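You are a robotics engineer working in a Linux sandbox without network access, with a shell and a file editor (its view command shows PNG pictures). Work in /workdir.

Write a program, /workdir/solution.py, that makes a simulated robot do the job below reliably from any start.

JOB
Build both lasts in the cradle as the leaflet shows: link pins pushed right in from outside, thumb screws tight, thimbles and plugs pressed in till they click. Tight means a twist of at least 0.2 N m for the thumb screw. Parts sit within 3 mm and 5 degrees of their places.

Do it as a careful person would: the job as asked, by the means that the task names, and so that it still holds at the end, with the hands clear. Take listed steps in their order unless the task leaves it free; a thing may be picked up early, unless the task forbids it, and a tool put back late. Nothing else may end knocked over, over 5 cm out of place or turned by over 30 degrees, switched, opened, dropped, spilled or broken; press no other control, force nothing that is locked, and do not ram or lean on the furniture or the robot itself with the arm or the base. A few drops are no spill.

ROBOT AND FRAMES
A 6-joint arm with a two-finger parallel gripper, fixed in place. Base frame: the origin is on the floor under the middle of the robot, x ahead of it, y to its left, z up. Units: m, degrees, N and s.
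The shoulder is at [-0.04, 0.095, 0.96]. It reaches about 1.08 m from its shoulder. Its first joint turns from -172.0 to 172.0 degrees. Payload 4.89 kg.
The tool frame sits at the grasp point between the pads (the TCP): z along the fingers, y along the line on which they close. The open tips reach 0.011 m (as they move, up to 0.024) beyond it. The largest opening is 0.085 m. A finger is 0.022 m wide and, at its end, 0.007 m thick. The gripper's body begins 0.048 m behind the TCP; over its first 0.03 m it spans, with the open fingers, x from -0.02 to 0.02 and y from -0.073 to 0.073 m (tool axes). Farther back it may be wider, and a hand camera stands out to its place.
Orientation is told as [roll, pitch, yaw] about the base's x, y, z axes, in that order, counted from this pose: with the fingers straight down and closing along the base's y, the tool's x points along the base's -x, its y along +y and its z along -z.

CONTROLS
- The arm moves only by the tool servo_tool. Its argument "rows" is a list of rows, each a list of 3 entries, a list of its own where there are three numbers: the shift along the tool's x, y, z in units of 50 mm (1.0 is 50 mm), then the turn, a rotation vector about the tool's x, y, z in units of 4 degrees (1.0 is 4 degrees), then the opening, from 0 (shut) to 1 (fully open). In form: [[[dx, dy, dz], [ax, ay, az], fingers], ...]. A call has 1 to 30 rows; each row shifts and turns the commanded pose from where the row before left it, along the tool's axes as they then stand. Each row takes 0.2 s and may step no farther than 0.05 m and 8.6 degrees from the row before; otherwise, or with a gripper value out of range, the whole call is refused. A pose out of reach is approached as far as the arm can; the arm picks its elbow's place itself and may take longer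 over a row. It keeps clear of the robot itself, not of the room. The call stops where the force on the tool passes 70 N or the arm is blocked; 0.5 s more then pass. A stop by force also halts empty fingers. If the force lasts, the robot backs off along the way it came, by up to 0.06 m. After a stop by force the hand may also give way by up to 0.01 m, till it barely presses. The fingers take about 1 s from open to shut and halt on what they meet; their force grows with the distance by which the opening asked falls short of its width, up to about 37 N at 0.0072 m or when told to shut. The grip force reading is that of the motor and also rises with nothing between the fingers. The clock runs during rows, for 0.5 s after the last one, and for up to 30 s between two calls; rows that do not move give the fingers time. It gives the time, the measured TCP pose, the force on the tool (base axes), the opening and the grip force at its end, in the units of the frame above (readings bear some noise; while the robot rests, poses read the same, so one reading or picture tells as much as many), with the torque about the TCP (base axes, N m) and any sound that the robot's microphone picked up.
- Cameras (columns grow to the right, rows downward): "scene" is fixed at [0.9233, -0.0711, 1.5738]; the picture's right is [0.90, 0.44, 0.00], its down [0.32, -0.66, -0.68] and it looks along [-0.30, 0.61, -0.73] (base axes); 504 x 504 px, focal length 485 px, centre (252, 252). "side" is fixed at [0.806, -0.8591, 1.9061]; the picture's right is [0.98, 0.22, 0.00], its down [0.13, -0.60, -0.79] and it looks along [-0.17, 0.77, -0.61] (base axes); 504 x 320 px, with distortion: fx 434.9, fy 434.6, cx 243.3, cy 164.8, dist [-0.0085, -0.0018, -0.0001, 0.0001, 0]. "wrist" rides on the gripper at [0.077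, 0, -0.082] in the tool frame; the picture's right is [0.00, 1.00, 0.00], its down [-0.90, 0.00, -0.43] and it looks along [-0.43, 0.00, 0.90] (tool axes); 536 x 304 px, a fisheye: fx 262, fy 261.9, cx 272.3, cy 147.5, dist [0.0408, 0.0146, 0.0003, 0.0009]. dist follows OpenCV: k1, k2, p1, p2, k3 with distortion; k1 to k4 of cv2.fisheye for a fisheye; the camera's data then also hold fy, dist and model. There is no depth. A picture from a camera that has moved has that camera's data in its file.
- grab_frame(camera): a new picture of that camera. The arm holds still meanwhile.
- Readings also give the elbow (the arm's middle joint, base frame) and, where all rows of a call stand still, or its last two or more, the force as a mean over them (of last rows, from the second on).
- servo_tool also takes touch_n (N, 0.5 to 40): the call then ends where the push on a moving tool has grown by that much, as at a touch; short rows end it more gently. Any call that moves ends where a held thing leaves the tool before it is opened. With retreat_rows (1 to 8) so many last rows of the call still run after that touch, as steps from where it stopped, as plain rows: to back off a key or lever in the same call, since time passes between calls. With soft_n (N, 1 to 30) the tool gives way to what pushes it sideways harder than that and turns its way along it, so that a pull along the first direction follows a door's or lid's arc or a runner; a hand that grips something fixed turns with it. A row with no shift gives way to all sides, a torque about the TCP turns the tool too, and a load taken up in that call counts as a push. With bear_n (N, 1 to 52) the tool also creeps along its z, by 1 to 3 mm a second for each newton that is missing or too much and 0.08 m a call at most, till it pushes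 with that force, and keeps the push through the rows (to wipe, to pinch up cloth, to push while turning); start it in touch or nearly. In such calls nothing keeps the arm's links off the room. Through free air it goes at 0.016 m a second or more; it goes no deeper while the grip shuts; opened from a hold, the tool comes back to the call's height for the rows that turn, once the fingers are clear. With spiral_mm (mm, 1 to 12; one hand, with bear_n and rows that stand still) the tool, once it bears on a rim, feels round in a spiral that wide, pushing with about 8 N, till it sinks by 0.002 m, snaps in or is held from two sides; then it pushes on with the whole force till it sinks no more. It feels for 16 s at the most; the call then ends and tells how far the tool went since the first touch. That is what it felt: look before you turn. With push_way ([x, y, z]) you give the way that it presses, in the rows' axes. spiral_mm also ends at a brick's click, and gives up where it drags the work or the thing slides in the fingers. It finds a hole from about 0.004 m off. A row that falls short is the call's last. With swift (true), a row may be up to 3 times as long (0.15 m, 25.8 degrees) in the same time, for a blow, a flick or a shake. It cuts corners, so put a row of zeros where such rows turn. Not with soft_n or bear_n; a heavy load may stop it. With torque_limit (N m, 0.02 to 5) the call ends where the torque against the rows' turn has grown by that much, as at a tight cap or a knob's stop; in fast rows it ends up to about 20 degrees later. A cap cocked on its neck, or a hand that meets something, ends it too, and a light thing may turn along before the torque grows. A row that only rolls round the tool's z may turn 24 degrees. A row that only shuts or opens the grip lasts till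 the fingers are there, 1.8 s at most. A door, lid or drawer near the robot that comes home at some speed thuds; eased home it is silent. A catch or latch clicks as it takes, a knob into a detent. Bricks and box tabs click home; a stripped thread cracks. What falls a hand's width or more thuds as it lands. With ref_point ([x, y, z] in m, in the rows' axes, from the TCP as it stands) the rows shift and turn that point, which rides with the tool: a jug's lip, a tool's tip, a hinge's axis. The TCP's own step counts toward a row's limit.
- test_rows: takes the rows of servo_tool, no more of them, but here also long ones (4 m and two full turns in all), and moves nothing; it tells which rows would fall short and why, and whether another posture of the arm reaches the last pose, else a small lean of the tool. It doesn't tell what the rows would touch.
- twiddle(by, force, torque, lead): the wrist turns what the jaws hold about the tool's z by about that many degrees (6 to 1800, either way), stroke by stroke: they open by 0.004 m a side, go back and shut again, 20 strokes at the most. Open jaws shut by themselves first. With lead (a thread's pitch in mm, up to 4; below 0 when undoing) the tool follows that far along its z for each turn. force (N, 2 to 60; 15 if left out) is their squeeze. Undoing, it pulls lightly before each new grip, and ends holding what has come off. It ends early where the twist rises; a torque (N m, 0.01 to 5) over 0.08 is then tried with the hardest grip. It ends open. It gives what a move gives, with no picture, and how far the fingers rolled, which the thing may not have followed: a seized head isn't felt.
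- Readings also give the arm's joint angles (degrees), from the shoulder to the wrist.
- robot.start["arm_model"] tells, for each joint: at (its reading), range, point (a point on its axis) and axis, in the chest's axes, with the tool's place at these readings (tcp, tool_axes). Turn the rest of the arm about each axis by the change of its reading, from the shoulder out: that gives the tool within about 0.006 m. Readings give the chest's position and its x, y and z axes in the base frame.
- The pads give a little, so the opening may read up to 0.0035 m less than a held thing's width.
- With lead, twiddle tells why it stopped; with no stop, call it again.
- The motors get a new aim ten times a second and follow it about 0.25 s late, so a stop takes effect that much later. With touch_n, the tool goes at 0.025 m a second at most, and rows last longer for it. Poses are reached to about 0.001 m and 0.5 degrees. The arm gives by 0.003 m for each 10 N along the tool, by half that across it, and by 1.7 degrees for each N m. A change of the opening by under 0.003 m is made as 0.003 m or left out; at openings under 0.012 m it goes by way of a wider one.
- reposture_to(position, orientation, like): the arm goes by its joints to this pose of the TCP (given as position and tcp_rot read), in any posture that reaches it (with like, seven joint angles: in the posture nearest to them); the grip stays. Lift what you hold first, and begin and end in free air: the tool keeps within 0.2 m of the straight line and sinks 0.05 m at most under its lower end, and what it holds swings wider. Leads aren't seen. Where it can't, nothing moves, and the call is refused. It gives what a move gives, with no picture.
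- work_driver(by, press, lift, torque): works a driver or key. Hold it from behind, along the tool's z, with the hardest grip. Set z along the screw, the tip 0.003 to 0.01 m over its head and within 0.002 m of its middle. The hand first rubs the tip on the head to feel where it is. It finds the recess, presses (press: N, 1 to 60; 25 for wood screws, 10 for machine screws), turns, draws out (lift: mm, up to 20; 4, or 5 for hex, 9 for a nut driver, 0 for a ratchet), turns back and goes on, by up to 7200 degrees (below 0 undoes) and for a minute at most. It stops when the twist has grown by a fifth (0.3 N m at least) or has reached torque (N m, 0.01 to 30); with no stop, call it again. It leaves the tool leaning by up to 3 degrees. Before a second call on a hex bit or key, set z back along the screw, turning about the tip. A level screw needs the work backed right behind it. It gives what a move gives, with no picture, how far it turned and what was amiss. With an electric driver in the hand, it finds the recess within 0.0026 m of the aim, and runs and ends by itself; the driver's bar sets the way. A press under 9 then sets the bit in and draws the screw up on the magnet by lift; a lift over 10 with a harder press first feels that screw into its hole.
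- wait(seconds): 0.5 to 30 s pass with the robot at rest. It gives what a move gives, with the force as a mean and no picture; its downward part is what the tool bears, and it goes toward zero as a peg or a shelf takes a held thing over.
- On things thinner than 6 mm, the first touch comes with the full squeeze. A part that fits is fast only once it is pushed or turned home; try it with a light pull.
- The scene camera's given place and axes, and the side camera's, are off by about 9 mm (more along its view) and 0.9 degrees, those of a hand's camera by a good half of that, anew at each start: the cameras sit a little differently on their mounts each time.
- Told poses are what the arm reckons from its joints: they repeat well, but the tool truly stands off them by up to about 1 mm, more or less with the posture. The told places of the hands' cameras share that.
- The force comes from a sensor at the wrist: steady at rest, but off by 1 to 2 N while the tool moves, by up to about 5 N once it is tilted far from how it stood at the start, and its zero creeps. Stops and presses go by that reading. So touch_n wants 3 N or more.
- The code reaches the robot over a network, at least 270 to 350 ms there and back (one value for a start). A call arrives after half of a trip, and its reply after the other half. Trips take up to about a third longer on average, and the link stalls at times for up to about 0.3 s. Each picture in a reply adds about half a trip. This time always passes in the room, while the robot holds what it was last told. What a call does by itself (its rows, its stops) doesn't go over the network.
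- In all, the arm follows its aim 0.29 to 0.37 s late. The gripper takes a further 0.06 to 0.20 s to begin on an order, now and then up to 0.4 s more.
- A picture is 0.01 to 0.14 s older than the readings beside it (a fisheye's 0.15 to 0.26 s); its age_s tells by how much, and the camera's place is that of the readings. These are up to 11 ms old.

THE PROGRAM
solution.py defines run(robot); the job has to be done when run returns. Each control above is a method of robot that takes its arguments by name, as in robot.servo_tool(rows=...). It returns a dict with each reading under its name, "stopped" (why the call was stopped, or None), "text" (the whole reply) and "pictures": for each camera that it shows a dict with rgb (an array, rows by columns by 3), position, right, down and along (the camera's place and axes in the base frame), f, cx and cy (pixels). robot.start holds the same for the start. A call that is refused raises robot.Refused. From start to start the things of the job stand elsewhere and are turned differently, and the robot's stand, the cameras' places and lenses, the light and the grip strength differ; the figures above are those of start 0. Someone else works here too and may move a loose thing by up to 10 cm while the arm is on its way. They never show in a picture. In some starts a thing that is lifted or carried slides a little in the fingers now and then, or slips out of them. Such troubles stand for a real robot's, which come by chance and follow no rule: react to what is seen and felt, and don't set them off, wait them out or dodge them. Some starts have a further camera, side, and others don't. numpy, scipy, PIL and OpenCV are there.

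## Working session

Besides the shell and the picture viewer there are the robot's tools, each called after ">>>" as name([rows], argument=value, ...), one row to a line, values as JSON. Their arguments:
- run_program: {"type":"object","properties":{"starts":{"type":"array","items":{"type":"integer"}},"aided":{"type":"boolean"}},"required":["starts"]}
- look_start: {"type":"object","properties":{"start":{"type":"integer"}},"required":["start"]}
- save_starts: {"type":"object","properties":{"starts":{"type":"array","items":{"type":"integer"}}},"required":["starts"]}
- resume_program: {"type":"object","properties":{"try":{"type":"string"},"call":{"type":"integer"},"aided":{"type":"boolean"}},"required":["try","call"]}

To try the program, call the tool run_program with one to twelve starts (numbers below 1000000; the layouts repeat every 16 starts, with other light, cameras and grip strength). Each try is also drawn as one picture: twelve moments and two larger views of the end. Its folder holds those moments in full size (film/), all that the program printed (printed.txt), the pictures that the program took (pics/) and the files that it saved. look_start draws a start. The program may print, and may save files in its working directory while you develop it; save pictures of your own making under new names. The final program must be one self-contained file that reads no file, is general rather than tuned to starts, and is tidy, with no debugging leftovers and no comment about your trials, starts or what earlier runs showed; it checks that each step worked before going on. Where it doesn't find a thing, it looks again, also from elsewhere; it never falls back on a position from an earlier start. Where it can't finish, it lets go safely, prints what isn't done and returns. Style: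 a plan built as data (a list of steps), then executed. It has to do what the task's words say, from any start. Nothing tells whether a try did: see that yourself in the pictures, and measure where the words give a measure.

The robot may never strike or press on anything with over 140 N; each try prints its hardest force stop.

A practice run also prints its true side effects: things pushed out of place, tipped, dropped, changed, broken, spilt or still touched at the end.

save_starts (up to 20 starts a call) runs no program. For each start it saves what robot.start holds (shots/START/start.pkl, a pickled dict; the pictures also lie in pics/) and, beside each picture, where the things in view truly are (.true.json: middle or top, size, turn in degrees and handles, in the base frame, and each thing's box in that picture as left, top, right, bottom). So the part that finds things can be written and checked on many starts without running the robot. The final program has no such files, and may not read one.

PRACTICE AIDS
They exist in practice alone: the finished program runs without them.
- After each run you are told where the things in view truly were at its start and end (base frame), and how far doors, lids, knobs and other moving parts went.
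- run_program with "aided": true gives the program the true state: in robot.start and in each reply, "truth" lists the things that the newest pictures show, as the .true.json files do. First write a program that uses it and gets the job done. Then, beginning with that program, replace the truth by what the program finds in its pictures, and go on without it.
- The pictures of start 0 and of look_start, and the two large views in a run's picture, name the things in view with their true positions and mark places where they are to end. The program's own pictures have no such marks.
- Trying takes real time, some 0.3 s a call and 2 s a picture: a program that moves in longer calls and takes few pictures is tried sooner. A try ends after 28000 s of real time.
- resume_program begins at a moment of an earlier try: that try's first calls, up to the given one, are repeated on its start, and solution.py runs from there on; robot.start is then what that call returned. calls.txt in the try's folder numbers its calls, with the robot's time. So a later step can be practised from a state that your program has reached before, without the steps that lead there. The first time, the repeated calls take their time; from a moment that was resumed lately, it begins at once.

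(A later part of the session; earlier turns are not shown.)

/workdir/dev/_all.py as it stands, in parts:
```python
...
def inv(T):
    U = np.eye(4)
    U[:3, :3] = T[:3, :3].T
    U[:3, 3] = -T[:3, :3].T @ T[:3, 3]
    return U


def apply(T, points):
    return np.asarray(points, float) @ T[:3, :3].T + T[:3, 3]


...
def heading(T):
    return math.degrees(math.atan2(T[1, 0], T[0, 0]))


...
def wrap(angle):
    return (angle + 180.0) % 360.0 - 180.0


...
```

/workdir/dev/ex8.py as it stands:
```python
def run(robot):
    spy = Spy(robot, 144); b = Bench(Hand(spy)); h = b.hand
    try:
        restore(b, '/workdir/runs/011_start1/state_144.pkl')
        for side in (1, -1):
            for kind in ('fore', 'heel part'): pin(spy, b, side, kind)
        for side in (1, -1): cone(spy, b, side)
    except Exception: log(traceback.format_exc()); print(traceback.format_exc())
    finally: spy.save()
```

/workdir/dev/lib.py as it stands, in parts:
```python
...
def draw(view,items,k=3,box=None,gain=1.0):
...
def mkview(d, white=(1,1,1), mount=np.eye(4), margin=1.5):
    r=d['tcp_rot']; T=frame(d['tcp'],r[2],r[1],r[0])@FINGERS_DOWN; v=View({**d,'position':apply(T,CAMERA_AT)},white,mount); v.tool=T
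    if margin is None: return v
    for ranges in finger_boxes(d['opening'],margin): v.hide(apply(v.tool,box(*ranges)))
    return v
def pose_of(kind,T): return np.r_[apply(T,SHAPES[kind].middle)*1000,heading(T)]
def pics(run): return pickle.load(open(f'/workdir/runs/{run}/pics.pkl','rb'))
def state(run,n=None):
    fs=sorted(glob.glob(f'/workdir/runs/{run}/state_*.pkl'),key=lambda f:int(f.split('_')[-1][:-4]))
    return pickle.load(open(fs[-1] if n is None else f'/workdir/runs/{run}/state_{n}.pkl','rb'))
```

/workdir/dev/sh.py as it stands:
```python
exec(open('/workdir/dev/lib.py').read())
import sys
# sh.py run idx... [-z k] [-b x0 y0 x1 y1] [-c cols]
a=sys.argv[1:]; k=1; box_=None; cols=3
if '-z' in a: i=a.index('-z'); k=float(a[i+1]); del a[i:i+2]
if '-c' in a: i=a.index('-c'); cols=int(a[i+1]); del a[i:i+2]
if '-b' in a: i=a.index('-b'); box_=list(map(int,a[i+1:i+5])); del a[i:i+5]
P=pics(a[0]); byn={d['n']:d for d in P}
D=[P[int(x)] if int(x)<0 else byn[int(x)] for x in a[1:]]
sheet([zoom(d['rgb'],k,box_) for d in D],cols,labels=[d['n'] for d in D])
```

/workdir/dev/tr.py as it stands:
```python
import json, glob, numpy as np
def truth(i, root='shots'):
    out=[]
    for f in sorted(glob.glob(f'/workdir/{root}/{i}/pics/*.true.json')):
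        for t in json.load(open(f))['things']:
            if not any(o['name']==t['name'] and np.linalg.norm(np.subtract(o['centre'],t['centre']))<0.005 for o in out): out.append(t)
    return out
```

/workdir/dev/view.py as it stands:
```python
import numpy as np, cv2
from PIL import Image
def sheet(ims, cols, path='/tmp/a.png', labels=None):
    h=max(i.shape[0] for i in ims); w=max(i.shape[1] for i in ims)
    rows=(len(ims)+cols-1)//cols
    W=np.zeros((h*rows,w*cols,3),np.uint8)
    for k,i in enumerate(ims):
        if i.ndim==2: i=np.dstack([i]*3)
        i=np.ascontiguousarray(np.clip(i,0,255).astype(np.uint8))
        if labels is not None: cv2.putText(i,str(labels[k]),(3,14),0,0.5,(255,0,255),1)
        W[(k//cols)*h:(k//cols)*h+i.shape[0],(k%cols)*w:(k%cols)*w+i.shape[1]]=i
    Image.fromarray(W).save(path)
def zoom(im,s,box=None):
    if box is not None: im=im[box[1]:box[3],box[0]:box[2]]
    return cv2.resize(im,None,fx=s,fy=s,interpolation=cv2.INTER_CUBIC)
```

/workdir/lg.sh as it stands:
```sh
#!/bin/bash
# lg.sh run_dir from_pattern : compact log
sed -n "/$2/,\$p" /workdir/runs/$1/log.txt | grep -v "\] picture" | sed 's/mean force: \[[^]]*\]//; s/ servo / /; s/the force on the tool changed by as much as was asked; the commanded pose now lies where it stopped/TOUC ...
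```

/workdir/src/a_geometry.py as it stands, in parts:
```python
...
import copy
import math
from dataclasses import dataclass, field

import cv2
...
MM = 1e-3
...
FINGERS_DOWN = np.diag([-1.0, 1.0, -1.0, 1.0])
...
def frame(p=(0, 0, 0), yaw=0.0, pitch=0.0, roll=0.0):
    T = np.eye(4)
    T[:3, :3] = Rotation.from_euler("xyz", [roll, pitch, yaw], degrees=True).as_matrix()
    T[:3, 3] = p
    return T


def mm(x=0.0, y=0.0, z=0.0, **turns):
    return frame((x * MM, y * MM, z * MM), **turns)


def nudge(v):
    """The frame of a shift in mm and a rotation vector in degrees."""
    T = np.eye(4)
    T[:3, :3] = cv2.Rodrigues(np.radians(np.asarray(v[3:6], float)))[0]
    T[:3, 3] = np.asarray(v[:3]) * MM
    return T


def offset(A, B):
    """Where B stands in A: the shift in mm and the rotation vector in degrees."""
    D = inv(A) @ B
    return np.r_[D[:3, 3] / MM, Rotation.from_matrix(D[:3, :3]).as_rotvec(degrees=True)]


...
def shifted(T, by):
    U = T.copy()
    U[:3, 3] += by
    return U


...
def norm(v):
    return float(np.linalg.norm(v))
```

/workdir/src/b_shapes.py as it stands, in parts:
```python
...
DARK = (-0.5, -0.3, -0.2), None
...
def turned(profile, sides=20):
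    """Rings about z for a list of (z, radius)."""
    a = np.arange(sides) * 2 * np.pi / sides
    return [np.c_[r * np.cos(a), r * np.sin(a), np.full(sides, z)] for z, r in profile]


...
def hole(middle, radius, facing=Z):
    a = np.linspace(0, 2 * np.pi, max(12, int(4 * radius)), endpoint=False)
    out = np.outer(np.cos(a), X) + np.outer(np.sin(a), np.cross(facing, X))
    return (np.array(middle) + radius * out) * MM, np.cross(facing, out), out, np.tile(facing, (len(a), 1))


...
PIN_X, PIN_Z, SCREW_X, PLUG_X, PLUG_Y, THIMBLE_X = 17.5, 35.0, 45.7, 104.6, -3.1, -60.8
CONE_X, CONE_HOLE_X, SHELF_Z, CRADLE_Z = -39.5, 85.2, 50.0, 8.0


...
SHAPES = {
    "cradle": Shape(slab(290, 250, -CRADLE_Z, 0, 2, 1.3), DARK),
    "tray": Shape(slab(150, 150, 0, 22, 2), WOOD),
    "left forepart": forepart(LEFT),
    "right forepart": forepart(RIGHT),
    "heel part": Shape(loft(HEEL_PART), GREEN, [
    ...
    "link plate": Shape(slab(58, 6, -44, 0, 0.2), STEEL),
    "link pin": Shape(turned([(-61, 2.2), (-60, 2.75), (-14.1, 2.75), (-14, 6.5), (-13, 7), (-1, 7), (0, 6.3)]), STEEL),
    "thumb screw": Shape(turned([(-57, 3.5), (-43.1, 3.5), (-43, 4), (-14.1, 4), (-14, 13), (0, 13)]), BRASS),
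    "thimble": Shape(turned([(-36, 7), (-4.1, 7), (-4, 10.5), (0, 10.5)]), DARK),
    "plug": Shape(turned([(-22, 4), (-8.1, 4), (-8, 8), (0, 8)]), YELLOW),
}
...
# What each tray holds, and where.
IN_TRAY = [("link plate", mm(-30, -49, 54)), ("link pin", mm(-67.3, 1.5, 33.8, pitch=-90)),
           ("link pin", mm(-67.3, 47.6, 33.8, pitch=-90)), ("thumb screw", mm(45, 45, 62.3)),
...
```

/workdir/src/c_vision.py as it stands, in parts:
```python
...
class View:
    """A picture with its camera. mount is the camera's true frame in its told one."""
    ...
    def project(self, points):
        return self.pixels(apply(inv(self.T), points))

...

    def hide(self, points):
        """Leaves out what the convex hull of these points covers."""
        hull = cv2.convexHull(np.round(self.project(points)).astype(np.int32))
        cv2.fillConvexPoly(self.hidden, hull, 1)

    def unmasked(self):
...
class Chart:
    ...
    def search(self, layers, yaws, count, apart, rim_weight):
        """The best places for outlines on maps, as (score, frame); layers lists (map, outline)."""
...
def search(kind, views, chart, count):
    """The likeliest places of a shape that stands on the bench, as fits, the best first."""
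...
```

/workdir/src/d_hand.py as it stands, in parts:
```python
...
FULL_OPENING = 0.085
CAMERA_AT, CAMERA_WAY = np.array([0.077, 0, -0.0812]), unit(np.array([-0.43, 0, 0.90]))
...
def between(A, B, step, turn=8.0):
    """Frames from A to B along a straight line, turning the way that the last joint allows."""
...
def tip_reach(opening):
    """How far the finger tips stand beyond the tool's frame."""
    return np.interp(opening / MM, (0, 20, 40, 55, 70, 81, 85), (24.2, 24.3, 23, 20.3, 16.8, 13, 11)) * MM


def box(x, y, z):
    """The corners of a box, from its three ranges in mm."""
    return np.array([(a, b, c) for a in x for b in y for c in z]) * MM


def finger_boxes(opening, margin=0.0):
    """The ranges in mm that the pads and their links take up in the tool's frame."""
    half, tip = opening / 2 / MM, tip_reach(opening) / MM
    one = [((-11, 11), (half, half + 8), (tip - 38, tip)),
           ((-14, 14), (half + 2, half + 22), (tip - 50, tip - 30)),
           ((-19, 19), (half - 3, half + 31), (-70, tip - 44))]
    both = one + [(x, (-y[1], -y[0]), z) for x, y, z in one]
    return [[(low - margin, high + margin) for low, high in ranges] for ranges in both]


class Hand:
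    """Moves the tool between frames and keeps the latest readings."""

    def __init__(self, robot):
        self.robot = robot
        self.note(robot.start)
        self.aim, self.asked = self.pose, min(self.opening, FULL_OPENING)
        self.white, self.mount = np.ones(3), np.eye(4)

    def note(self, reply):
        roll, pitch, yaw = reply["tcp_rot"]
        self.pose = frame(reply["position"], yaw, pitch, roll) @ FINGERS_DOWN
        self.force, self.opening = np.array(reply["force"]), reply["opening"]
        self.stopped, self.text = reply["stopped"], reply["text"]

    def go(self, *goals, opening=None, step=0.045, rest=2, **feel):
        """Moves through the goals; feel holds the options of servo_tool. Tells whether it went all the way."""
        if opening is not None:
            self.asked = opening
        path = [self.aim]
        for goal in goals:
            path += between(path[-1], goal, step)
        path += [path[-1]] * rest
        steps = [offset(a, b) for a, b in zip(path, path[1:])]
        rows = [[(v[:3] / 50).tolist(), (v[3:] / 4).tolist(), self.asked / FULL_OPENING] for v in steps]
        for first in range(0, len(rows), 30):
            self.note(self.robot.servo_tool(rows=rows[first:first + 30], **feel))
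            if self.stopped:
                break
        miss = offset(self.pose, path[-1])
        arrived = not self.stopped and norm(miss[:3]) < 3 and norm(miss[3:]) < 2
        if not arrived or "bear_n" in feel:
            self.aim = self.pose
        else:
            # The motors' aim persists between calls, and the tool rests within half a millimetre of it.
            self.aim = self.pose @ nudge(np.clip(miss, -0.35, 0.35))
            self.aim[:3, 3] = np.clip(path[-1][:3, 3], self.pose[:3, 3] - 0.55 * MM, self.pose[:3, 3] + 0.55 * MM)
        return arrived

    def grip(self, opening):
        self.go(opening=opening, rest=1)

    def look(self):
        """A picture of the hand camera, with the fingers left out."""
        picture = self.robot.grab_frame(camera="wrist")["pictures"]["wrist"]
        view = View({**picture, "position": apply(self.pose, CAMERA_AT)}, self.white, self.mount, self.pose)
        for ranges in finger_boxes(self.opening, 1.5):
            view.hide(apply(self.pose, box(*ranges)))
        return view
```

>>> resume_program(try="015_start1", call=258, aided=true)

```text
start 1: the program ran to its end; ended at 910 s after 103 calls; force stops 0; side effects: none; picture: runs/016_start1/film.png
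truly, at the start (base frame, m): left forepart middle [0.365, 0.751, 0.768], turned 54.0 degrees; heel part middle [0.228, 0.633, 0.787], turned 48.0 degrees; cone block middle [0.265, 0.864, 0.763], turned 69.0 degrees; link plate middle [0.14, 0.673, 0.772], turned 43.0 degrees; link pin middle [0.068, 0.738, 0.774], turned -47.0 degrees; link pin middle [0.1, 0.705, 0.774], turned -47.0 degrees; right forepart middle [0.65, 0.45, 0.768], turned 53.0 degrees; heel part middle [0.534, 0.324, 0.787], turned 30.0 degrees; cone block middle [0.79, 0.401, 0.763], turned 55.0 degrees; link plate middle [0.718, 0.164, 0.772], turned 56.0 degrees; link pin middle [0.634, 0.212, 0.774], turned -34.0 degrees; link pin middle [0.672, 0.186, 0.774], turned -34.0 degrees; thumb screw middle [0.13, 0.793, 0.774], turned -47.0 degrees; steel thimble middle [0.162, 0.759, 0.764], turned -47.0 degrees; size plug middle [0.193, 0.726, 0.763], turned -47.0 degrees; thumb screw middle [0.682, 0.278, 0.774], turned -34.0 degrees
truly, at the end (base frame, m): left forepart middle [0.458, 0.647, 0.776], turned 46.0 degrees; heel part middle [0.369, 0.56, 0.795], turned 44.0 degrees; cone block middle [0.414, 0.603, 0.82], turned 46.0 degrees; link plate middle [0.404, 0.593, 0.792], turned 45.0 degrees; link pin middle [0.409, 0.615, 0.783], turned -134.0 degrees; link pin middle [0.384, 0.588, 0.783], turned -136.0 degrees; right forepart middle [0.54, 0.564, 0.776], turned 46.0 degrees; heel part middle [0.454, 0.474, 0.795], turned 46.0 degrees; cone block middle [0.499, 0.518, 0.82], turned 47.0 degrees; link plate middle [0.488, 0.509, 0.792], turned 47.0 degrees; link pin middle [0.483, 0.489, 0.783], turned 46.0 degrees; link pin middle [0.509, 0.514, 0.783], turned 46.0 degrees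; thumb screw middle [0.437, 0.627, 0.82], turned -62.0 degrees; steel thimble middle [0.36, 0.55, 0.831], turned -45.0 degrees; size plug middle [0.48, 0.667, 0.788], turned -44.0 degrees; thumb screw middle [0.521, 0.543, 0.82], turned -65.0 degrees
Traceback (most recent call last):
  File "solution.py", line 1071, in run
    for kind in ('plug', 'thimble'): press_fit(spy, b, side, kind)
                                     ~~~~~~~~~^^^^^^^^^^^^^^^^^^^^
  File "solution.py", line 1048, in press_fit
    thing = fetch(spy, b, kind, side, G, opening)
  File "solution.py", line 939, in fetch
    b.travel(shifted(thing.T @ G, Z*0.10), opening=opening); v = h.look()
    ~~~~~~~~^^^^^^^^^^^^^^^^^^^^^^^^^^^^^^^^^^^^^^^^^^^^^^^
  File "solution.py", line 749, in travel
    raise Trouble(f"the arm did not get to where it was sent ({self.hand.stopped})")
<run_path>.Trouble: the arm did not get to where it was sent (None)
```

```bash
cd /workdir; ./lg.sh 016_start1 "." 330 | grep -v "^tray\| est\|steady" | sed "s/{'foot_top_z'://" | head -150
```

```text
 [259] 496s 20 p=[541.8,481.2,800.9] r=[0.2,0.0,135.1] F=[-0.2,0.0,0.0] o=0.0 g=26.5 
 TRUTH link pin [-8.5 69.1 34.6] yaw -179.1 tilt 90  [0.775,0.791]}
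 TRUTH link pin [-46. 68.5 34.6] yaw 179.9 tilt 90  [0.775,0.791]}
 TRUTH link pin [-46.3 -70.1 34.6] yaw 0.9 tilt 90  [0.775,0.791]}
 TRUTH link pin [ -8.8 -70.9 34.6] yaw -1.1 tilt 90  [0.775,0.791]}
 [261] 499s 17 {'touch_n': 4} p=[537.1,486.3,801.1] r=[0.2,0.1,135.1] F=[0.2,-1.4,-0.9] o=0.0 g=26.8 row 12: TOUCH2
[ 1.12 -0.34 0.48 -0.2 0.1 0.1 ]
 [262] 503s 16 {'touch_n': 26} p=[535.8,487.0,802.5] r=[0.1,1.4,135.0] F=[2.4,-1.6,-0.9] o=0.0 g=23.2 row 15: TOUCH2
[-0.3 0.08 -0.92 -0.1 1.4 0.2 ]
 TRUTH left forepart [49.5 57.7 27.6] yaw 0.9 tilt 0  [0.748,0.805]}
 TRUTH heel part [-75.7 58.7 46.6] yaw -0.1 tilt 0  [0.748,0.843]}
 TRUTH cone block [-12.7 57.8 72.6] yaw -0.1 tilt 0  [0.798,0.843]}
 TRUTH link plate [-26.9 57.8 43.6] yaw -0.1 tilt 0  [0.77,0.814]}
 TRUTH link pin [-8.5 69.1 34.6] yaw -179.1 tilt 90  [0.775,0.791]}
 TRUTH link pin [-46. 68.5 34.6] yaw 179.9 tilt 90  [0.775,0.791]}
 TRUTH right forepart [ 49.2 -59.7 27.6] yaw -2.1 tilt 0  [0.748,0.805]}
 TRUTH heel part [-76. -60.1 46.6] yaw 2.9 tilt 0  [0.748,0.843]}
 TRUTH cone block [-13.7 -58.9 72.6] yaw 0.9 tilt 0  [0.798,0.843]}
 TRUTH link plate [-26.5 -58.8 43.6] yaw 0.9 tilt 0  [0.77,0.814]}
 TRUTH link pin [-45.6 -69.4 34.6] yaw 2.9 tilt 90  [0.775,0.791]}
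 TRUTH link pin [ -8.8 -69.5 35.6] yaw -2.1 tilt 89  [0.775,0.793]}
 [264] 505s 3 p=[541.0,482.0,801.8] r=[0.1,0.2,135.0] F=[-0.5,0.1,-0.3] o=0.0 g=26.6 
 [265] 507s 2 p=[540.9,482.1,801.9] r=[0.1,0.2,135.0] F=[-0.3,0.1,-0.2] o=40.0 g=0.1 
 gap 0.94
 [266] 512s 20 p=[419.2,610.0,868.0] r=[0.1,14.9,44.5] F=[0.1,0.1,-0.2] o=40.0 g=0.0 
 refit fore [-0.07 -0.01 -0.34] 0.51 0.52 [-25.86 58.62 0. 0. 0. 0.56]
 refit heel part [-2.09 -0.37 1.61] 0.78 0.54 [-28.82 59.6 0. 0. 0. 0.07]
 [268] 516s 14 p=[128.7,793.9,917.2] r=[0.1,0.2,43.2] F=[-0.5,0.0,-0.7] o=40.0 g=0.1 
 own [-0.65 0.07 0. 0. 0. 0. ] 0.5 0.4879513126187908
 [270] 518s 2 p=[128.8,793.2,842.7] r=[0.1,0.2,43.2] F=[0.0,0.0,-0.1] o=40.0 g=0.1 
 [271] 520s 3 {'touch_n': 6} p=[128.5,792.9,816.9] r=[0.1,0.2,43.2] F=[0.1,0.3,-0.3] o=40.0 g=0.1 
 [272] 522s 1 p=[128.5,792.9,817.0] r=[0.2,0.2,43.2] F=[-0.1,0.2,-0.1] o=25.6 g=32.4 
 [274] 524s 3 p=[128.4,792.8,841.2] r=[0.1,0.1,43.2] F=[-0.2,-0.3,-1.9] o=25.6 g=32.8 
 [275] 528s 16 p=[435.6,627.5,898.9] r=[0.3,0.2,45.2] F=[0.2,0.0,-0.8] o=25.6 g=32.5 
 [277] 530s 3 p=[435.8,627.7,889.2] r=[0.4,0.2,45.2] F=[-0.4,-0.1,-1.2] o=25.6 g=32.8 
 [278] 532s 3 p=[436.6,626.5,889.0] r=[0.4,0.2,45.2] F=[-0.5,0.1,-1.1] o=25.6 g=32.9 
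 [279] 534s 3 p=[435.7,626.6,889.3] r=[0.4,0.2,45.2] F=[-0.3,-0.1,-1.1] o=25.6 g=32.7 
 [280] 538s 18 {'touch_n': 5} p=[436.2,627.0,868.0] r=[0.5,0.2,45.2] F=[0.4,-0.3,-0.5] o=25.6 g=32.6 row 17: TOUCH2
 insert (0,0) left -1.7 lateral 0.01 -0.10
 screw at [ 0.01 -0.2 -1.7 0.3 -0. -0.28]
 TRUTH thumb screw [20.5 58.4 76.6] yaw -90.1 tilt 0  [0.797,0.854]}
 [282] 592s twidd 0 {'by': 720,'force': 15,'torque': 0.3,'lead': 1.25} p=[436.4,627.7,866.4] r=[0.9,0.3,45.4] F=[-0.1,0.0,-0.6] o=38.4 g=0.1 / fingers rolled: 720.0 / strokes: 6
 screw at [ 0.62 0.25 -3.3 0.7 0.1 -0.09]
 TRUTH thumb screw [20.5 58.4 74.6] yaw -89.1 tilt 0  [0.794,0.851]}
 [284] 647s twidd 0 {'by': 720,'force': 15,'torque': 0.3,'lead': 1.25} p=[437.4,627.8,864.9] r=[0.9,0.5,46.0] F=[-0.2,-0.2,-0.4] o=38.4 g=0.1 / fingers rolled: 720.0 / strokes: 6
 screw at [ 1.34 -0.4 -4.8 0.7 0.3 0.51]
 TRUTH thumb screw [20.5 58.4 71.6] yaw -88.1 tilt 0  [0.792,0.849]}
 [286] 662s twidd 0 {'by': 720,'force': 15,'torque': 0.3,'lead': 1.25} p=[437.8,627.7,864.9] r=[0.6,0.9,19.1] F=[-0.4,0.2,-0.9] o=38.4 g=0.1 / fingers rolled: 24.0 / strokes: 2 / stopped: the twist at the wrist rose to the torque asked for
 screw at [ 1.44 -0.7 -4.8 0.56 0.59 -26.39]
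 TRUTH thumb screw [20.5 58.4 71.6] yaw -107.1 tilt 0  [0.792,0.849]}
 [288] 664s 4 p=[437.8,627.5,925.0] r=[0.6,0.9,19.1] F=[-0.4,-0.3,-1.2] o=41.2 g=0.0 
== SNAP 289 screw
 gap 1.17
 [290] 667s 10 p=[502.7,527.2,867.6] r=[0.0,14.9,46.2] F=[-0.2,0.1,-0.3] o=41.2 g=0.1 
 refit fore [-0.02 -0.51 -0.79] 0.54 0.39 [-25.55 -57.26 0. 0. 0. -1.65]
 refit heel part [-1.71 -0.15 1.16] 0.71 0.62 [-28.45 -57.38 0. 0. 0. 2.98]
 [292] 672s 13 p=[682.4,280.5,917.1] r=[0.2,0.1,56.4] F=[-0.3,0.1,-0.7] o=41.2 g=0.0 
 own [-0.29 -0.25 0. 0. 0. 0. ] 0.5526315789473685 0.5469513551236203
 [294] 673s 2 p=[682.1,279.7,841.6] r=[0.3,0.1,56.4] F=[-0.2,0.3,-0.2] o=41.2 g=0.1 
 [295] 676s 3 {'touch_n': 6} p=[682.3,279.6,817.3] r=[0.2,0.1,56.4] F=[-0.3,-0.1,-0.4] o=41.2 g=0.1 
 [296] 677s 1 p=[682.5,279.9,816.3] r=[0.3,0.1,56.4] F=[-0.2,0.3,0.0] o=25.6 g=32.6 
 [298] 679s 3 p=[681.9,279.6,842.2] r=[0.2,0.1,56.4] F=[-0.2,0.1,-1.8] o=25.6 g=33.0 
 [299] 683s 15 p=[519.8,544.7,899.3] r=[0.3,0.1,43.9] F=[-0.2,0.1,-1.3] o=25.6 g=32.9 
 [301] 685s 3 p=[520.0,544.8,889.2] r=[0.3,0.1,43.9] F=[-0.1,0.4,-0.8] o=25.6 g=32.9 
 [302] 687s 3 p=[520.9,544.5,888.9] r=[0.3,0.1,43.9] F=[-0.3,0.0,-0.9] o=25.6 g=32.7 
 [303] 689s 18 {'touch_n': 5} p=[520.7,544.2,884.4] r=[0.3,0.1,43.9] F=[-0.1,0.3,0.4] o=25.6 g=32.7 row 7: TOUCH2
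 insert (0,0) left 15.4 lateral -0.32 0.46
 [304] 690s 1 p=[520.8,544.3,887.2] r=[0.3,0.1,43.9] F=[-0.5,0.0,-1.3] o=25.6 g=32.6 
 [305] 692s 3 p=[521.1,545.4,886.8] r=[0.3,0.1,43.9] F=[-0.3,-0.2,-1.5] o=25.6 g=33.1 
 [306] 694s 17 {'touch_n': 5} p=[520.7,545.3,883.4] r=[0.4,0.2,43.9] F=[-0.8,0.1,-0.3] o=25.6 g=32.4 row 6: TOUCH2
 insert (1,0) left 14.4 lateral 0.32 -0.46
 [307] 695s 1 p=[521.9,545.9,886.1] r=[0.3,0.1,43.9] F=[-0.3,0.1,-1.2] o=25.6 g=32.9 
 [308] 696s 3 p=[520.3,544.4,886.5] r=[0.3,0.1,43.4] F=[0.0,-0.3,-1.4] o=25.6 g=33.1 
 [309] 700s 16 {'touch_n': 5} p=[520.2,543.8,867.4] r=[0.5,0.2,43.4] F=[0.0,-1.1,2.5] o=25.6 g=32.6 
 insert (-1,0) left -1.6 lateral -1.07 0.15
 screw at [-0.97 -0.35 -1.6 0.2 0.1 -0.35]
 TRUTH thumb screw [20.5 58.4 71.6] yaw -107.1 tilt 0  [0.792,0.849]}
 TRUTH thumb screw [ 19.5 -59.7 76.6] yaw -92.1 tilt 0  [0.797,0.854]}
 [311] 753s twidd 0 {'by': 720,'force': 15,'torque': 0.3,'lead': 1.25} p=[519.8,543.6,866.3] r=[0.9,0.0,43.7] F=[-0.4,0.0,-0.1] o=38.4 g=0.0 / fingers rolled: 720.0 / strokes: 6
 screw at [-1.36 -0.13 -2.7 0.6 -0.1 -0.05]
 TRUTH thumb screw [20.5 58.4 71.6] yaw -107.1 tilt 0  [0.792,0.849]}
 TRUTH thumb screw [ 20.2 -59. 74.6] yaw -92.1 tilt 0  [0.794,0.851]}
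 [313] 807s twidd 0 {'by': 720,'force': 15,'torque': 0.3,'lead': 1.25} p=[520.5,543.3,864.9] r=[1.5,0.1,44.0] F=[-0.4,0.0,-0.5] o=38.4 g=0.0 / fingers rolled: 720.0 / strokes: 6
 screw at [-1.08 -0.69 -4.09 1.2 0.01 0.25]
 TRUTH thumb screw [20.5 58.4 71.6] yaw -107.1 tilt 0  [0.792,0.849]}
 TRUTH thumb screw [ 19.5 -59.7 71.6] yaw -91.1 tilt 0  [0.792,0.849]}
 [315] 821s twidd 0 {'by': 720,'force': 15,'torque': 0.3,'lead': 1.25} p=[520.2,542.8,865.0] r=[1.4,0.7,19.7] F=[-0.2,0.2,-0.6] o=38.4 g=0.1 / fingers rolled: 19.0 / strokes: 2 / stopped: the twist at the wrist rose to the torque asked for
 screw at [ -1.47 -0.42 -3.98 1.21 0.37 -24.06]
 TRUTH thumb screw [20.5 58.4 71.6] yaw -107.1 tilt 0  [0.792,0.849]}
 TRUTH thumb screw [ 20.2 -60.4 71.6] yaw -110.1 tilt 0  [0.792,0.849]}
 [317] 824s 4 p=[519.9,542.4,924.7] r=[1.3,0.8,19.7] F=[0.0,0.1,-1.2] o=41.2 g=0.2 
== SNAP 318 screw
 [319] 828s 15 p=[190.9,724.7,892.6] r=[-0.1,0.3,43.6] F=[-0.1,-0.1,-0.5] o=30.4 g=0.1 
 own [-0.9 0.61 0. 0. 0. 0. ] 1.0 0.1855345143057531
 [321] 830s 2 p=[191.7,725.2,817.9] r=[0.0,0.1,43.6] F=[-0.6,0.1,-0.4] o=30.4 g=0.1 
 [322] 832s 3 {'touch_n': 6} p=[191.7,725.6,793.2] r=[0.1,0.0,43.6] F=[-0.4,0.1,-0.2] o=30.4 g=0.1 
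 [323] 834s 1 p=[191.7,725.6,793.3] r=[0.1,0.0,43.6] F=[-0.3,0.2,0.2] o=16.0 g=32.8 
 [325] 836s 3 p=[191.7,725.3,817.7] r=[0.1,0.0,43.6] F=[-0.4,0.0,-1.2] o=16.0 g=32.8 
 [326] 840s 16 p=[479.0,667.3,848.0] r=[0.1,0.0,45.8] F=[-0.4,-0.2,0.4] o=16.0 g=32.7 
 [328] 842s 3 p=[479.1,667.0,833.7] r=[0.1,0.0,45.8] F=[-0.2,0.3,-0.3] o=16.0 g=32.4 
 [329] 845s 12 {'touch_n': 5} p=[478.8,667.4,819.9] r=[0.0,0.0,45.8] F=[0.1,-0.2,-0.5] o=16.0 g=33.2 
 insert (0,0) left -2.9 lateral 0.34 -0.53
 at [ 0.34 0.57 1.6 -0.1 -0. -0.08]
 TRUTH size plug [79.2 56.2 41.6] yaw -89.1 tilt 1  [0.779,0.801]}
 [331] 847s 1 p=[478.8,667.4,820.0] r=[0.1,0.0,45.8] F=[-0.2,-0.1,-0.1] o=30.4 g=0.1 
 [332] 849s 3 p=[478.8,667.2,843.3] r=[0.1,0.0,45.8] F=[-0.4,-0.1,-1.2] o=30.4 g=0.2 
 [334] 851s 1 p=[478.8,667.3,843.2] r=[0.1,0.0,45.8] F=[-0.5,-0.1,-1.3] o=0.0 g=26.9 
 TRUTH size plug [79.2 56.2 40.6] yaw -89.1 tilt 0  [0.778,0.8]}
 [335] 856s 29 {'touch_n': 5} p=[479.0,667.3,823.9] r=[0.1,0.0,45.8] F=[-0.4,0.3,0.8] o=0.0 g=22.9 row 20: TOUCH2
 touch [ 0.08 0.54 -0.32 -0.1 0. -0.1 ]
 [336] 861s 19 {'touch_n': 30} p=[480.2,668.1,822.4] r=[-0.2,-0.3,45.9] F=[-1.6,-3.3,28.4] o=0.0 g=22.7 / heard: snap
 press [-1.33 0.24 1.18 0.2 -0.3 -0.2 ]
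 [337] 862s 4 p=[479.0,666.6,868.2] r=[-0.1,0.4,45.3] F=[-0.4,0.0,-0.7] o=40.0 g=0.1 
 TRUTH size plug [79.2 56.2 39.6] yaw -89.1 tilt 0  [0.777,0.799]}
== SNAP 338 plug
 [339] 867s 14 p=[160.5,757.6,897.8] r=[0.2,-0.1,43.8] F=[0.1,0.1,-0.3] o=34.8 g=0.1 
 own [ 0.26 -0.03 0. 0. 0. 0. ] 0.6764705882352942 0.6461931183011926
 [341] 868s 2 p=[160.3,757.4,823.0] r=[0.1,0.0,43.8] F=[-0.4,0.2,0.4] o=34.8 g=0.1 
 [342] 871s 3 {'touch_n': 6} p=[160.6,757.6,797.6] r=[0.2,-0.1,43.8] F=[-0.2,0.1,0.0] o=34.8 g=0.0 
 [343] 872s 1 p=[160.6,757.6,797.7] r=[0.2,-0.1,43.2] F=[-0.3,0.0,0.5] o=20.8 g=33.0 
 [345] 874s 3 p=[160.3,757.8,822.6] r=[0.2,-0.1,43.2] F=[-0.6,0.1,-1.1] o=20.8 g=32.9 
 [346] 878s 15 p=[358.1,548.5,906.8] r=[0.3,-0.2,44.8] F=[0.0,0.3,0.3] o=20.8 g=32.8 
 [348] 880s 3 p=[358.2,548.5,898.7] r=[0.3,-0.2,44.8] F=[-0.3,0.1,0.0] o=20.8 g=32.5 
 [349] 882s 3 p=[358.2,548.5,898.7] r=[0.3,-0.2,44.8] F=[-0.3,0.1,-0.2] o=20.8 g=32.8 
 [350] 883s 3 p=[358.5,549.8,898.8] r=[0.3,-0.2,44.8] F=[-0.5,-0.1,-0.4] o=20.8 g=32.5 
 [351] 889s 23 {'touch_n': 5} p=[358.3,549.8,869.5] r=[0.3,-0.2,44.8] F=[-0.4,0.0,-0.4] o=20.8 g=32.6 
 insert (0,0) left -2.7 lateral 0.56 -0.58
 at [ 0.5 0.52 6.8 0.1 -0.1 -0.21]
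 TRUTH steel thimble [-87.7 59.4 87.6] yaw -90.1 tilt 0  [0.817,0.854]}
 TRUTH size plug [79.2 56.2 39.6] yaw -89.1 tilt 0  [0.777,0.799]}
 [353] 891s 1 p=[358.3,549.8,869.6] r=[0.3,-0.2,44.8] F=[-0.6,0.4,-0.2] o=34.8 g=0.0 
 [354] 892s 3 p=[358.5,550.1,892.0] r=[0.3,-0.2,45.3] F=[-0.4,0.0,-0.9] o=34.8 g=0.1 
 [356] 894s 1 p=[358.5,550.1,891.9] r=[0.3,-0.2,45.3] F=[-0.5,-0.1,-0.8] o=0.0 g=26.1 
 TRUTH steel thimble [-87.7 59.4 83.6] yaw -90.1 tilt 0  [0.814,0.85]}
 TRUTH size plug [79.2 56.2 39.6] yaw -89.1 tilt 0  [0.777,0.799]}
 [357] 899s 29 {'touch_n': 5} p=[358.2,550.2,874.3] r=[0.3,-0.2,45.3] F=[-0.4,0.2,0.6] o=0.0 g=26.6 row 17: TOUCH2
 touch [-0.09 0.58 -2.72 -0.3 -0.2 -0.1 ]
 [358] 903s 21 {'touch_n': 30} p=[358.3,550.2,872.9] r=[0.1,0.2,45.3] F=[-0.7,0.2,3.1] o=0.0 g=22.6 heard: snap / row 16: TOUCH2
 press [-0.16 0.5 -1.32 -0.1 0.2 -0.09]
 [359] 904s 4 p=[358.3,549.6,930.7] r=[-0.3,-0.2,44.8] F=[-0.6,-0.1,-0.6] o=40.0 g=0.0 
 TRUTH steel thimble [-88.4 58.7 82.6] yaw -90.1 tilt 0  [0.813,0.849]}
 TRUTH size plug [79.2 56.2 39.6] yaw -89.1 tilt 0  [0.777,0.799]}
== SNAP 360 thimble
 [361] 910s 18 p=[757.0,226.5,895.3] r=[-0.4,-0.3,55.7] F=[-0.7,-0.1,-0.6] o=30.0 g=0.0 
Traceback (most recent call last):
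 File "solution.py",line 1071,in run
 for kind in ('plug','thimble'): press_fit(spy,b,side,kind)
 ~~~~~~~~~^^^^^^^^^^^^^^^^^^^^
 File "solution.py",line 1048,in press_fit
 thing = fetch(spy,b,kind,side,G,opening)
```

```bash
cd /workdir/dev; python -c "
exec(open('lib.py').read())
print([d['n'] for d in pics('016_start1')])"; python sh.py 016_start1 273 276 281 289 324 327 338 344 347 355 360 320 -z 2 -b 165 80 375 304 -c 4
```

```text
[260, 263, 267, 269, 273, 276, 281, 283, 285, 287, 289, 291, 293, 297, 300, 310, 312, 314, 316, 318, 320, 324, 327, 330, 333, 338, 340, 344, 347, 352, 355, 360]
```

View /tmp/a.png

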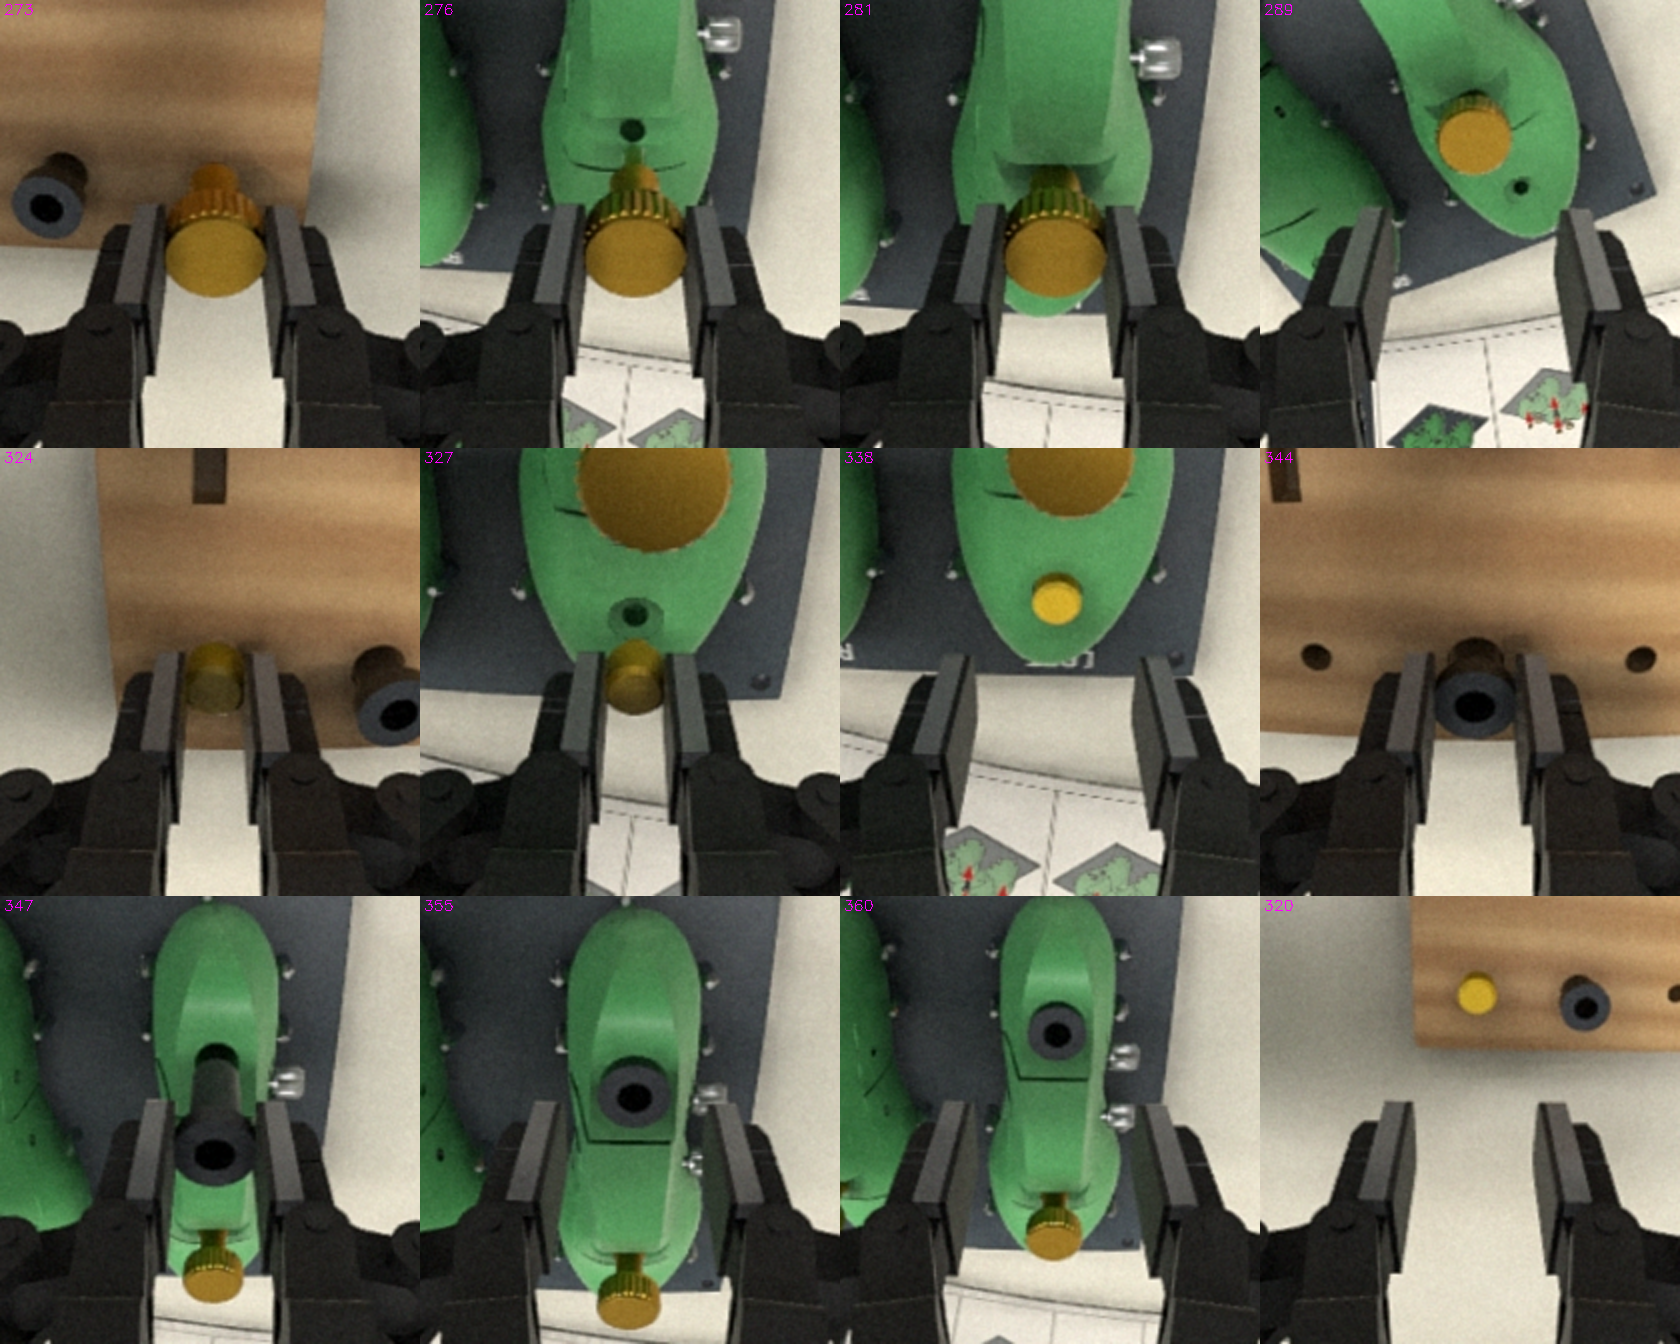

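```bash
cd /workdir/dev; python - <<'EOF'
exec(open('lib.py').read())
from tr import truth
C=pickle.load(open('cradles.pkl','rb')); print(type(C), len(C))
for i in range(16):
    c=C[i]
    if not isinstance(c,np.ndarray) or c.shape!=(4,4): print(c); break
    print(i, c[:2,3]*1000, round(heading(c)), ' | '.join('%s %d,%d,%d'%(t['name'][:2]+t['name'].split()[1][0], *(apply(inv(c),t['centre'])[:2]*1000), wrap(t['yaw']-heading(c))) for t in truth(i) if t['name'] in ('left forepart','right forepart','heel part','cone block','link plate')))
print({t['name']:t['size'] for t in truth(1)})
EOF
```

```text
<class 'dict'> 16
0 [558.67 606.24] 46 lef -16,203,7 | hep -168,160,-170 | cob 195,286,-29 | lip -154,308,0 | rif 8,-215,1 | hep -194,42,-72 | cob 150,-346,-17 | lip -112,-451,8
1 [468.98 582.81] 46 lef 47,191,8 | hep -132,207,2 | cob 59,342,23 | lip -164,298,-2 | rif 31,-222,7 | hep -139,-227,-15 | cob 93,-356,9 | lip -126,-470,10
2 [612.76 505.2 ] 45 lef 79,209,13 | hep -94,220,-1 | cob 163,331,0 | lip -156,347,-1 | rif 19,-203,-6 | hep -198,108,112 | cob 99,-335,11 | lip -125,-425,-1
3 [522.22 582.42] 46 lef 80,188,5 | hep -69,147,-12 | cob 79,289,6 | lip -117,313,-4 | rif 35,-240,0 | hep -127,-221,108 | cob 196,-323,-13 | lip -125,-455,19
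4 [503.34 587.66] 45 lef 63,213,-1 | hep -82,216,9 | cob 66,356,4 | lip -128,317,-4 | rif 59,-187,-8 | hep -190,-26,-96 | cob 125,-326,27 | lip -147,-394,-19
5 [509.12 632.34] 45 lef 66,199,-3 | hep -124,218,24 | cob 29,327,-25 | lip -182,342,-6 | rif 49,-227,6 | hep -200,-169,105 | cob 32,-374,12 | lip -162,-375,6
6 [403.32 529.78] 45 lef -10,252,-8 | hep -155,218,90 | cob 201,245,7 | lip -95,352,4 | rif 108,-171,0 | hep -93,-195,-2 | cob 91,-284,-7 | lip -118,-371,-7
7 [516.49 556.58] 45 lef 89,191,-7 | hep -134,179,-164 | cob 100,320,-14 | lip -96,299,21 | rif 102,-218,5 | hep -200,1,74 | cob 136,-332,-10 | lip -114,-349,7
8 [581.16 533.84] 46 lef 35,208,0 | hep -108,196,-7 | cob 93,344,-28 | lip -101,313,12 | rif 21,-190,2 | hep -164,-203,26 | cob 125,-295,-9 | lip -150,-408,-5
9 [549.81 494.13] 45 lef 74,224,-2 | hep -136,220,-17 | cob 81,357,-10 | lip -125,309,8 | rif 64,-185,2 | hep -75,-179,179 | cob 46,-329,27 | lip -171,-407,2
10 [567.97 538.34] 45 lef 64,188,3 | hep -92,191,2 | cob 80,352,32 | lip -122,297,11 | rif 95,-187,-1 | hep -123,-202,-178 | cob 133,-308,-2 | lip -159,-416,-11
11 [575.97 590.67] 45 lef 58,214,4 | hep -178,96,-76 | cob 191,328,27 | lip -141,191,0 | rif 55,-192,3 | hep -125,-201,-10 | cob 33,-358,-2 | lip -161,-397,2
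12 [502.97 528.61] 45 lef -187,75,-85 | hep -14,178,-2 | cob 95,366,-2 | lip -96,344,3 | rif 76,-196,8 | hep -162,-172,-3 | cob 72,-321,38 | lip -116,-457,10
13 [594.4  516.48] 45 lef 49,197,0 | hep -122,211,-2 | cob 80,315,11 | lip -132,337,-5 | rif 57,-229,4 | hep -182,-51,-94 | cob 49,-379,-23 | lip -167,-444,-13
14 [445.33 586.47] 45 lef 88,233,5 | hep -130,223,4 | cob 53,368,-25 | lip -142,377,-4 | rif 72,-186,-5 | hep -195,-14,92 | cob 81,-294,1 | lip -130,-384,-6
15 [485.63 625.62] 45 lef 85,197,-6 | hep -187,46,-106 | cob 38,309,5 | lip -145,282,6 | rif 12,-244,-2 | hep -184,-134,-75 | cob 58,-385,-36 | lip -148,-460,8
{'left forepart': [0.15, 0.082, 0.057], 'heel part': [0.095, 0.057, 0.095], 'cone block': [0.106, 0.059, 0.045], 'link plate': [0.058, 0.006, 0.044], 'link pin': [0.014, 0.014, 0.061], 'right forepart': [0.15, 0.082, 0.057], 'thumb screw': [0.026, 0.026, 0.057], 'steel thimble': [0.021, 0.021, 0.036], 'size plug': [0.016, 0.016, 0.022]}
```

```bash
cd /workdir; python - <<'EOF'
import re
s=open('src/b_shapes.py').read()
s=s.replace('''turned([(-61, 2.2), (-60, 2.75), (-14.1, 2.75), (-14, 6.5), (-13, 7), (-1, 7), (0, 6.3)])''','''turned([(-61, 2.2), (-60, 2.75), (-13.1, 2.75), (-13, 6.3), (-12, 7), (-1, 7), (0, 6.3)])''')
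s=s.replace('''turned([(-57, 3.5), (-43.1, 3.5), (-43, 4), (-14.1, 4), (-14, 13), (0, 13)])''','''turned([(-57, 3.5), (-56, 4), (-35.1, 4), (-35, 7), (-14.1, 7), (-14, 13), (0, 13)])''')
s=s.replace('''turned([(-36, 7), (-4.1, 7), (-4, 10.5), (0, 10.5)]), DARK)''','''turned([(-36, 6.8), (-6.1, 6.8), (-6, 10.5), (0, 10.5)]), DARK, [hole((0, 0, 0), 5.0)])''')
s=s.replace('''turned([(-22, 4), (-8.1, 4), (-8, 8), (0, 8)])''','''turned([(-22, 4), (-12.1, 4), (-12, 8), (0, 8)])''')
s=s.replace('mm(-30, -49, 54)','mm(-30.3, -49, 54)')
open('src/b_shapes.py','w').write(s)

s=open('src/c_vision.py').read()
s=s.replace('''    def hide(self, points):
        """Leaves out what the convex hull of these points covers."""
        hull = cv2.convexHull(np.round(self.project(points)).astype(np.int32))
        cv2.fillConvexPoly(self.hidden, hull, 1)
''','''    def without(self, bodies):
        """The view, less what the convex hulls of these sets of points cover."""
        twin = copy.copy(self)
        twin.hidden = self.hidden.copy()
        for points in bodies:
            cv2.fillConvexPoly(twin.hidden, cv2.convexHull(np.round(self.project(points)).astype(np.int32)), 1)
        return twin
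''')
open('src/c_vision.py','w').write(s)

s=open('src/d_hand.py').read()
s=s.replace('(half - 3, half + 31)','(half - 1, half + 31)')
i=s.index('class Hand:')
s=s[:i]+'''class Hand:
    """Moves the tool between frames and keeps the latest readings."""

    def __init__(self, robot):
        self.robot, self.clicks = robot, 0
        self.note(robot.start)
        self.aim, self.asked = self.pose, min(self.opening, FULL_OPENING)
        self.white, self.mount = np.ones(3), np.eye(4)

    def note(self, reply):
        roll, pitch, yaw = reply["tcp_rot"]
        self.pose = frame(reply["position"], yaw, pitch, roll) @ FINGERS_DOWN
        self.force, self.moment = np.array(reply["force"]), np.array(reply["moment"])
        self.opening, self.stopped = reply["opening"], reply["stopped"]
        self.clicks += bool(re.search(r"heard:.*(snap|click)", reply["text"]))

    def _near(self, T):
        miss = offset(self.pose, T)
        return norm(miss[:3]) < 2 and norm(miss[3:]) < 1.5

    def _send(self, path, **feel):
        steps = [offset(a, b) for a, b in zip(path, path[1:])]
        rows = [[(v[:3] / 50).tolist(), (v[3:] / 4).tolist(), self.asked / FULL_OPENING] for v in steps]
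        self.note(self.robot.servo_tool(rows=rows, **feel))

    def go(self, *goals, opening=None, step=0.045, rest=2, **feel):
        """Moves through the goals; feel holds the options of servo_tool. Tells whether it went all the way."""
        if opening is not None:
            self.asked = opening
        path = [self.aim]
        for goal in goals:
            path += between(path[-1], goal, step)
        end = path[-1]
        path += [end] * rest
        for first in range(0, len(path) - 1, 30):
            self._send(path[first:first + 31], **feel)
            if self.stopped:
                break
        if not (self.stopped or feel or self._near(end)):
            self._send([end] * 5)
        self.aim = self.pose
        if self.stopped or norm(offset(self.pose, end)[:3]) > 4:
            return False
        # The motors' aim persists between calls, and the tool rests within half a millimetre of it.
        self.aim = self.pose @ nudge(np.clip(offset(self.pose, end), -0.35, 0.35))
        self.aim[:3, 3] = np.clip(end[:3, 3], self.pose[:3, 3] - 0.55 * MM, self.pose[:3, 3] + 0.55 * MM)
        return True

    def shift(self, by, **options):
        return self.go(shifted(self.aim, by), **options)

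    def grip(self, opening):
        self.go(opening=opening, rest=1)

    def twiddle(self, by, torque):
        """Turns a screw, and tells how far the fingers rolled."""
        reply = self.robot.twiddle(by=by, force=15, torque=torque, lead=math.copysign(THREAD_PITCH, by))
        self.note(reply)
        self.aim, self.asked = self.pose, min(self.opening, FULL_OPENING)
        return abs(reply["fingers rolled"])

    def look(self):
        """A picture of the hand camera, with the fingers left out."""
        picture = self.robot.grab_frame(camera="wrist")["pictures"]["wrist"]
        view = View({**picture, "position": apply(self.pose, CAMERA_AT)}, self.white, self.mount, self.pose)
        return view.without(apply(self.pose, box(*ranges)) for ranges in finger_boxes(self.opening, 1.5))


'''
open('src/d_hand.py','w').write(s)
s=open('src/a_geometry.py').read()
s=s.replace('import math\n','import math\nimport re\n')
open('src/a_geometry.py','w').write(s)
s=open('src/b_shapes.py').read()
s=s.replace('CONE_X, CONE_HOLE_X, SHELF_Z, CRADLE_Z = -39.5, 85.2, 50.0, 8.0','CONE_X, CONE_HOLE_X, SHELF_Z, CRADLE_Z = -39.5, 85.2, 50.0, 8.0\nJOINT_X, LAST_Y, THREAD_PITCH = -27.5, 60.0, 1.25')
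open('src/b_shapes.py','w').write(s)
EOF
cd dev; cat > t21.py <<'EOF'
exec(open('lib.py').read().replace("for ranges in finger_boxes(d['opening'],margin): v.hide(apply(v.tool,box(*ranges)))\n    return v","return v.without(apply(v.tool,box(*r)) for r in finger_boxes(d['opening'],margin))"))
P={d['n']:d for d in pics('016_start1')}; s=state('016_start1'); P.update({d['n']:d for d in pics('015_start1')}); P.update({d['n']:d for d in pics('011_start1')})
def down(x, z, width, yaw=0, pitch=0):
    return mm(x, 0, z + 11*abs(math.sin(math.radians(pitch))), yaw=yaw, pitch=pitch) @ FINGERS_DOWN @ frame((0, 0, -tip_reach(width*MM)))
ims=[]
for n,k,G in ((273,'thumb screw',down(0,-10,26)),(276,'thumb screw',down(0,-10,26)),(324,'plug',down(0,-6,16)),(327,'plug',down(0,-6,16)),(344,'thimble',down(0,-9,21)),(347,'thimble',down(0,-9,21)),(150,'link pin',mm(pitch=90)@down(-1.5,-8,14)),(153,'link pin',mm(pitch=90)@down(-1.5,-8,14)),(120,'link plate',down(0,-14,6)),(123,'link plate',down(0,-14,6))):
    v=mkview(P[n],s['white'],s['mount']); T=v.tool@inv(G)
    ims.append(draw(v,[(SHAPES[k],T)],3.5,(225,140,321,295) if 'plate' not in k else (225,110,321,265),gain=1.3))
sheet(ims,5)
EOF
sed -i "s/    for ranges in finger_boxes(d\['opening'\],margin): v.hide(apply(v.tool,box(\*ranges)))/    v=v.without(apply(v.tool,box(*r)) for r in finger_boxes(d['opening'],margin))/" lib.py; python t21.py
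```

```text
(no output)
```

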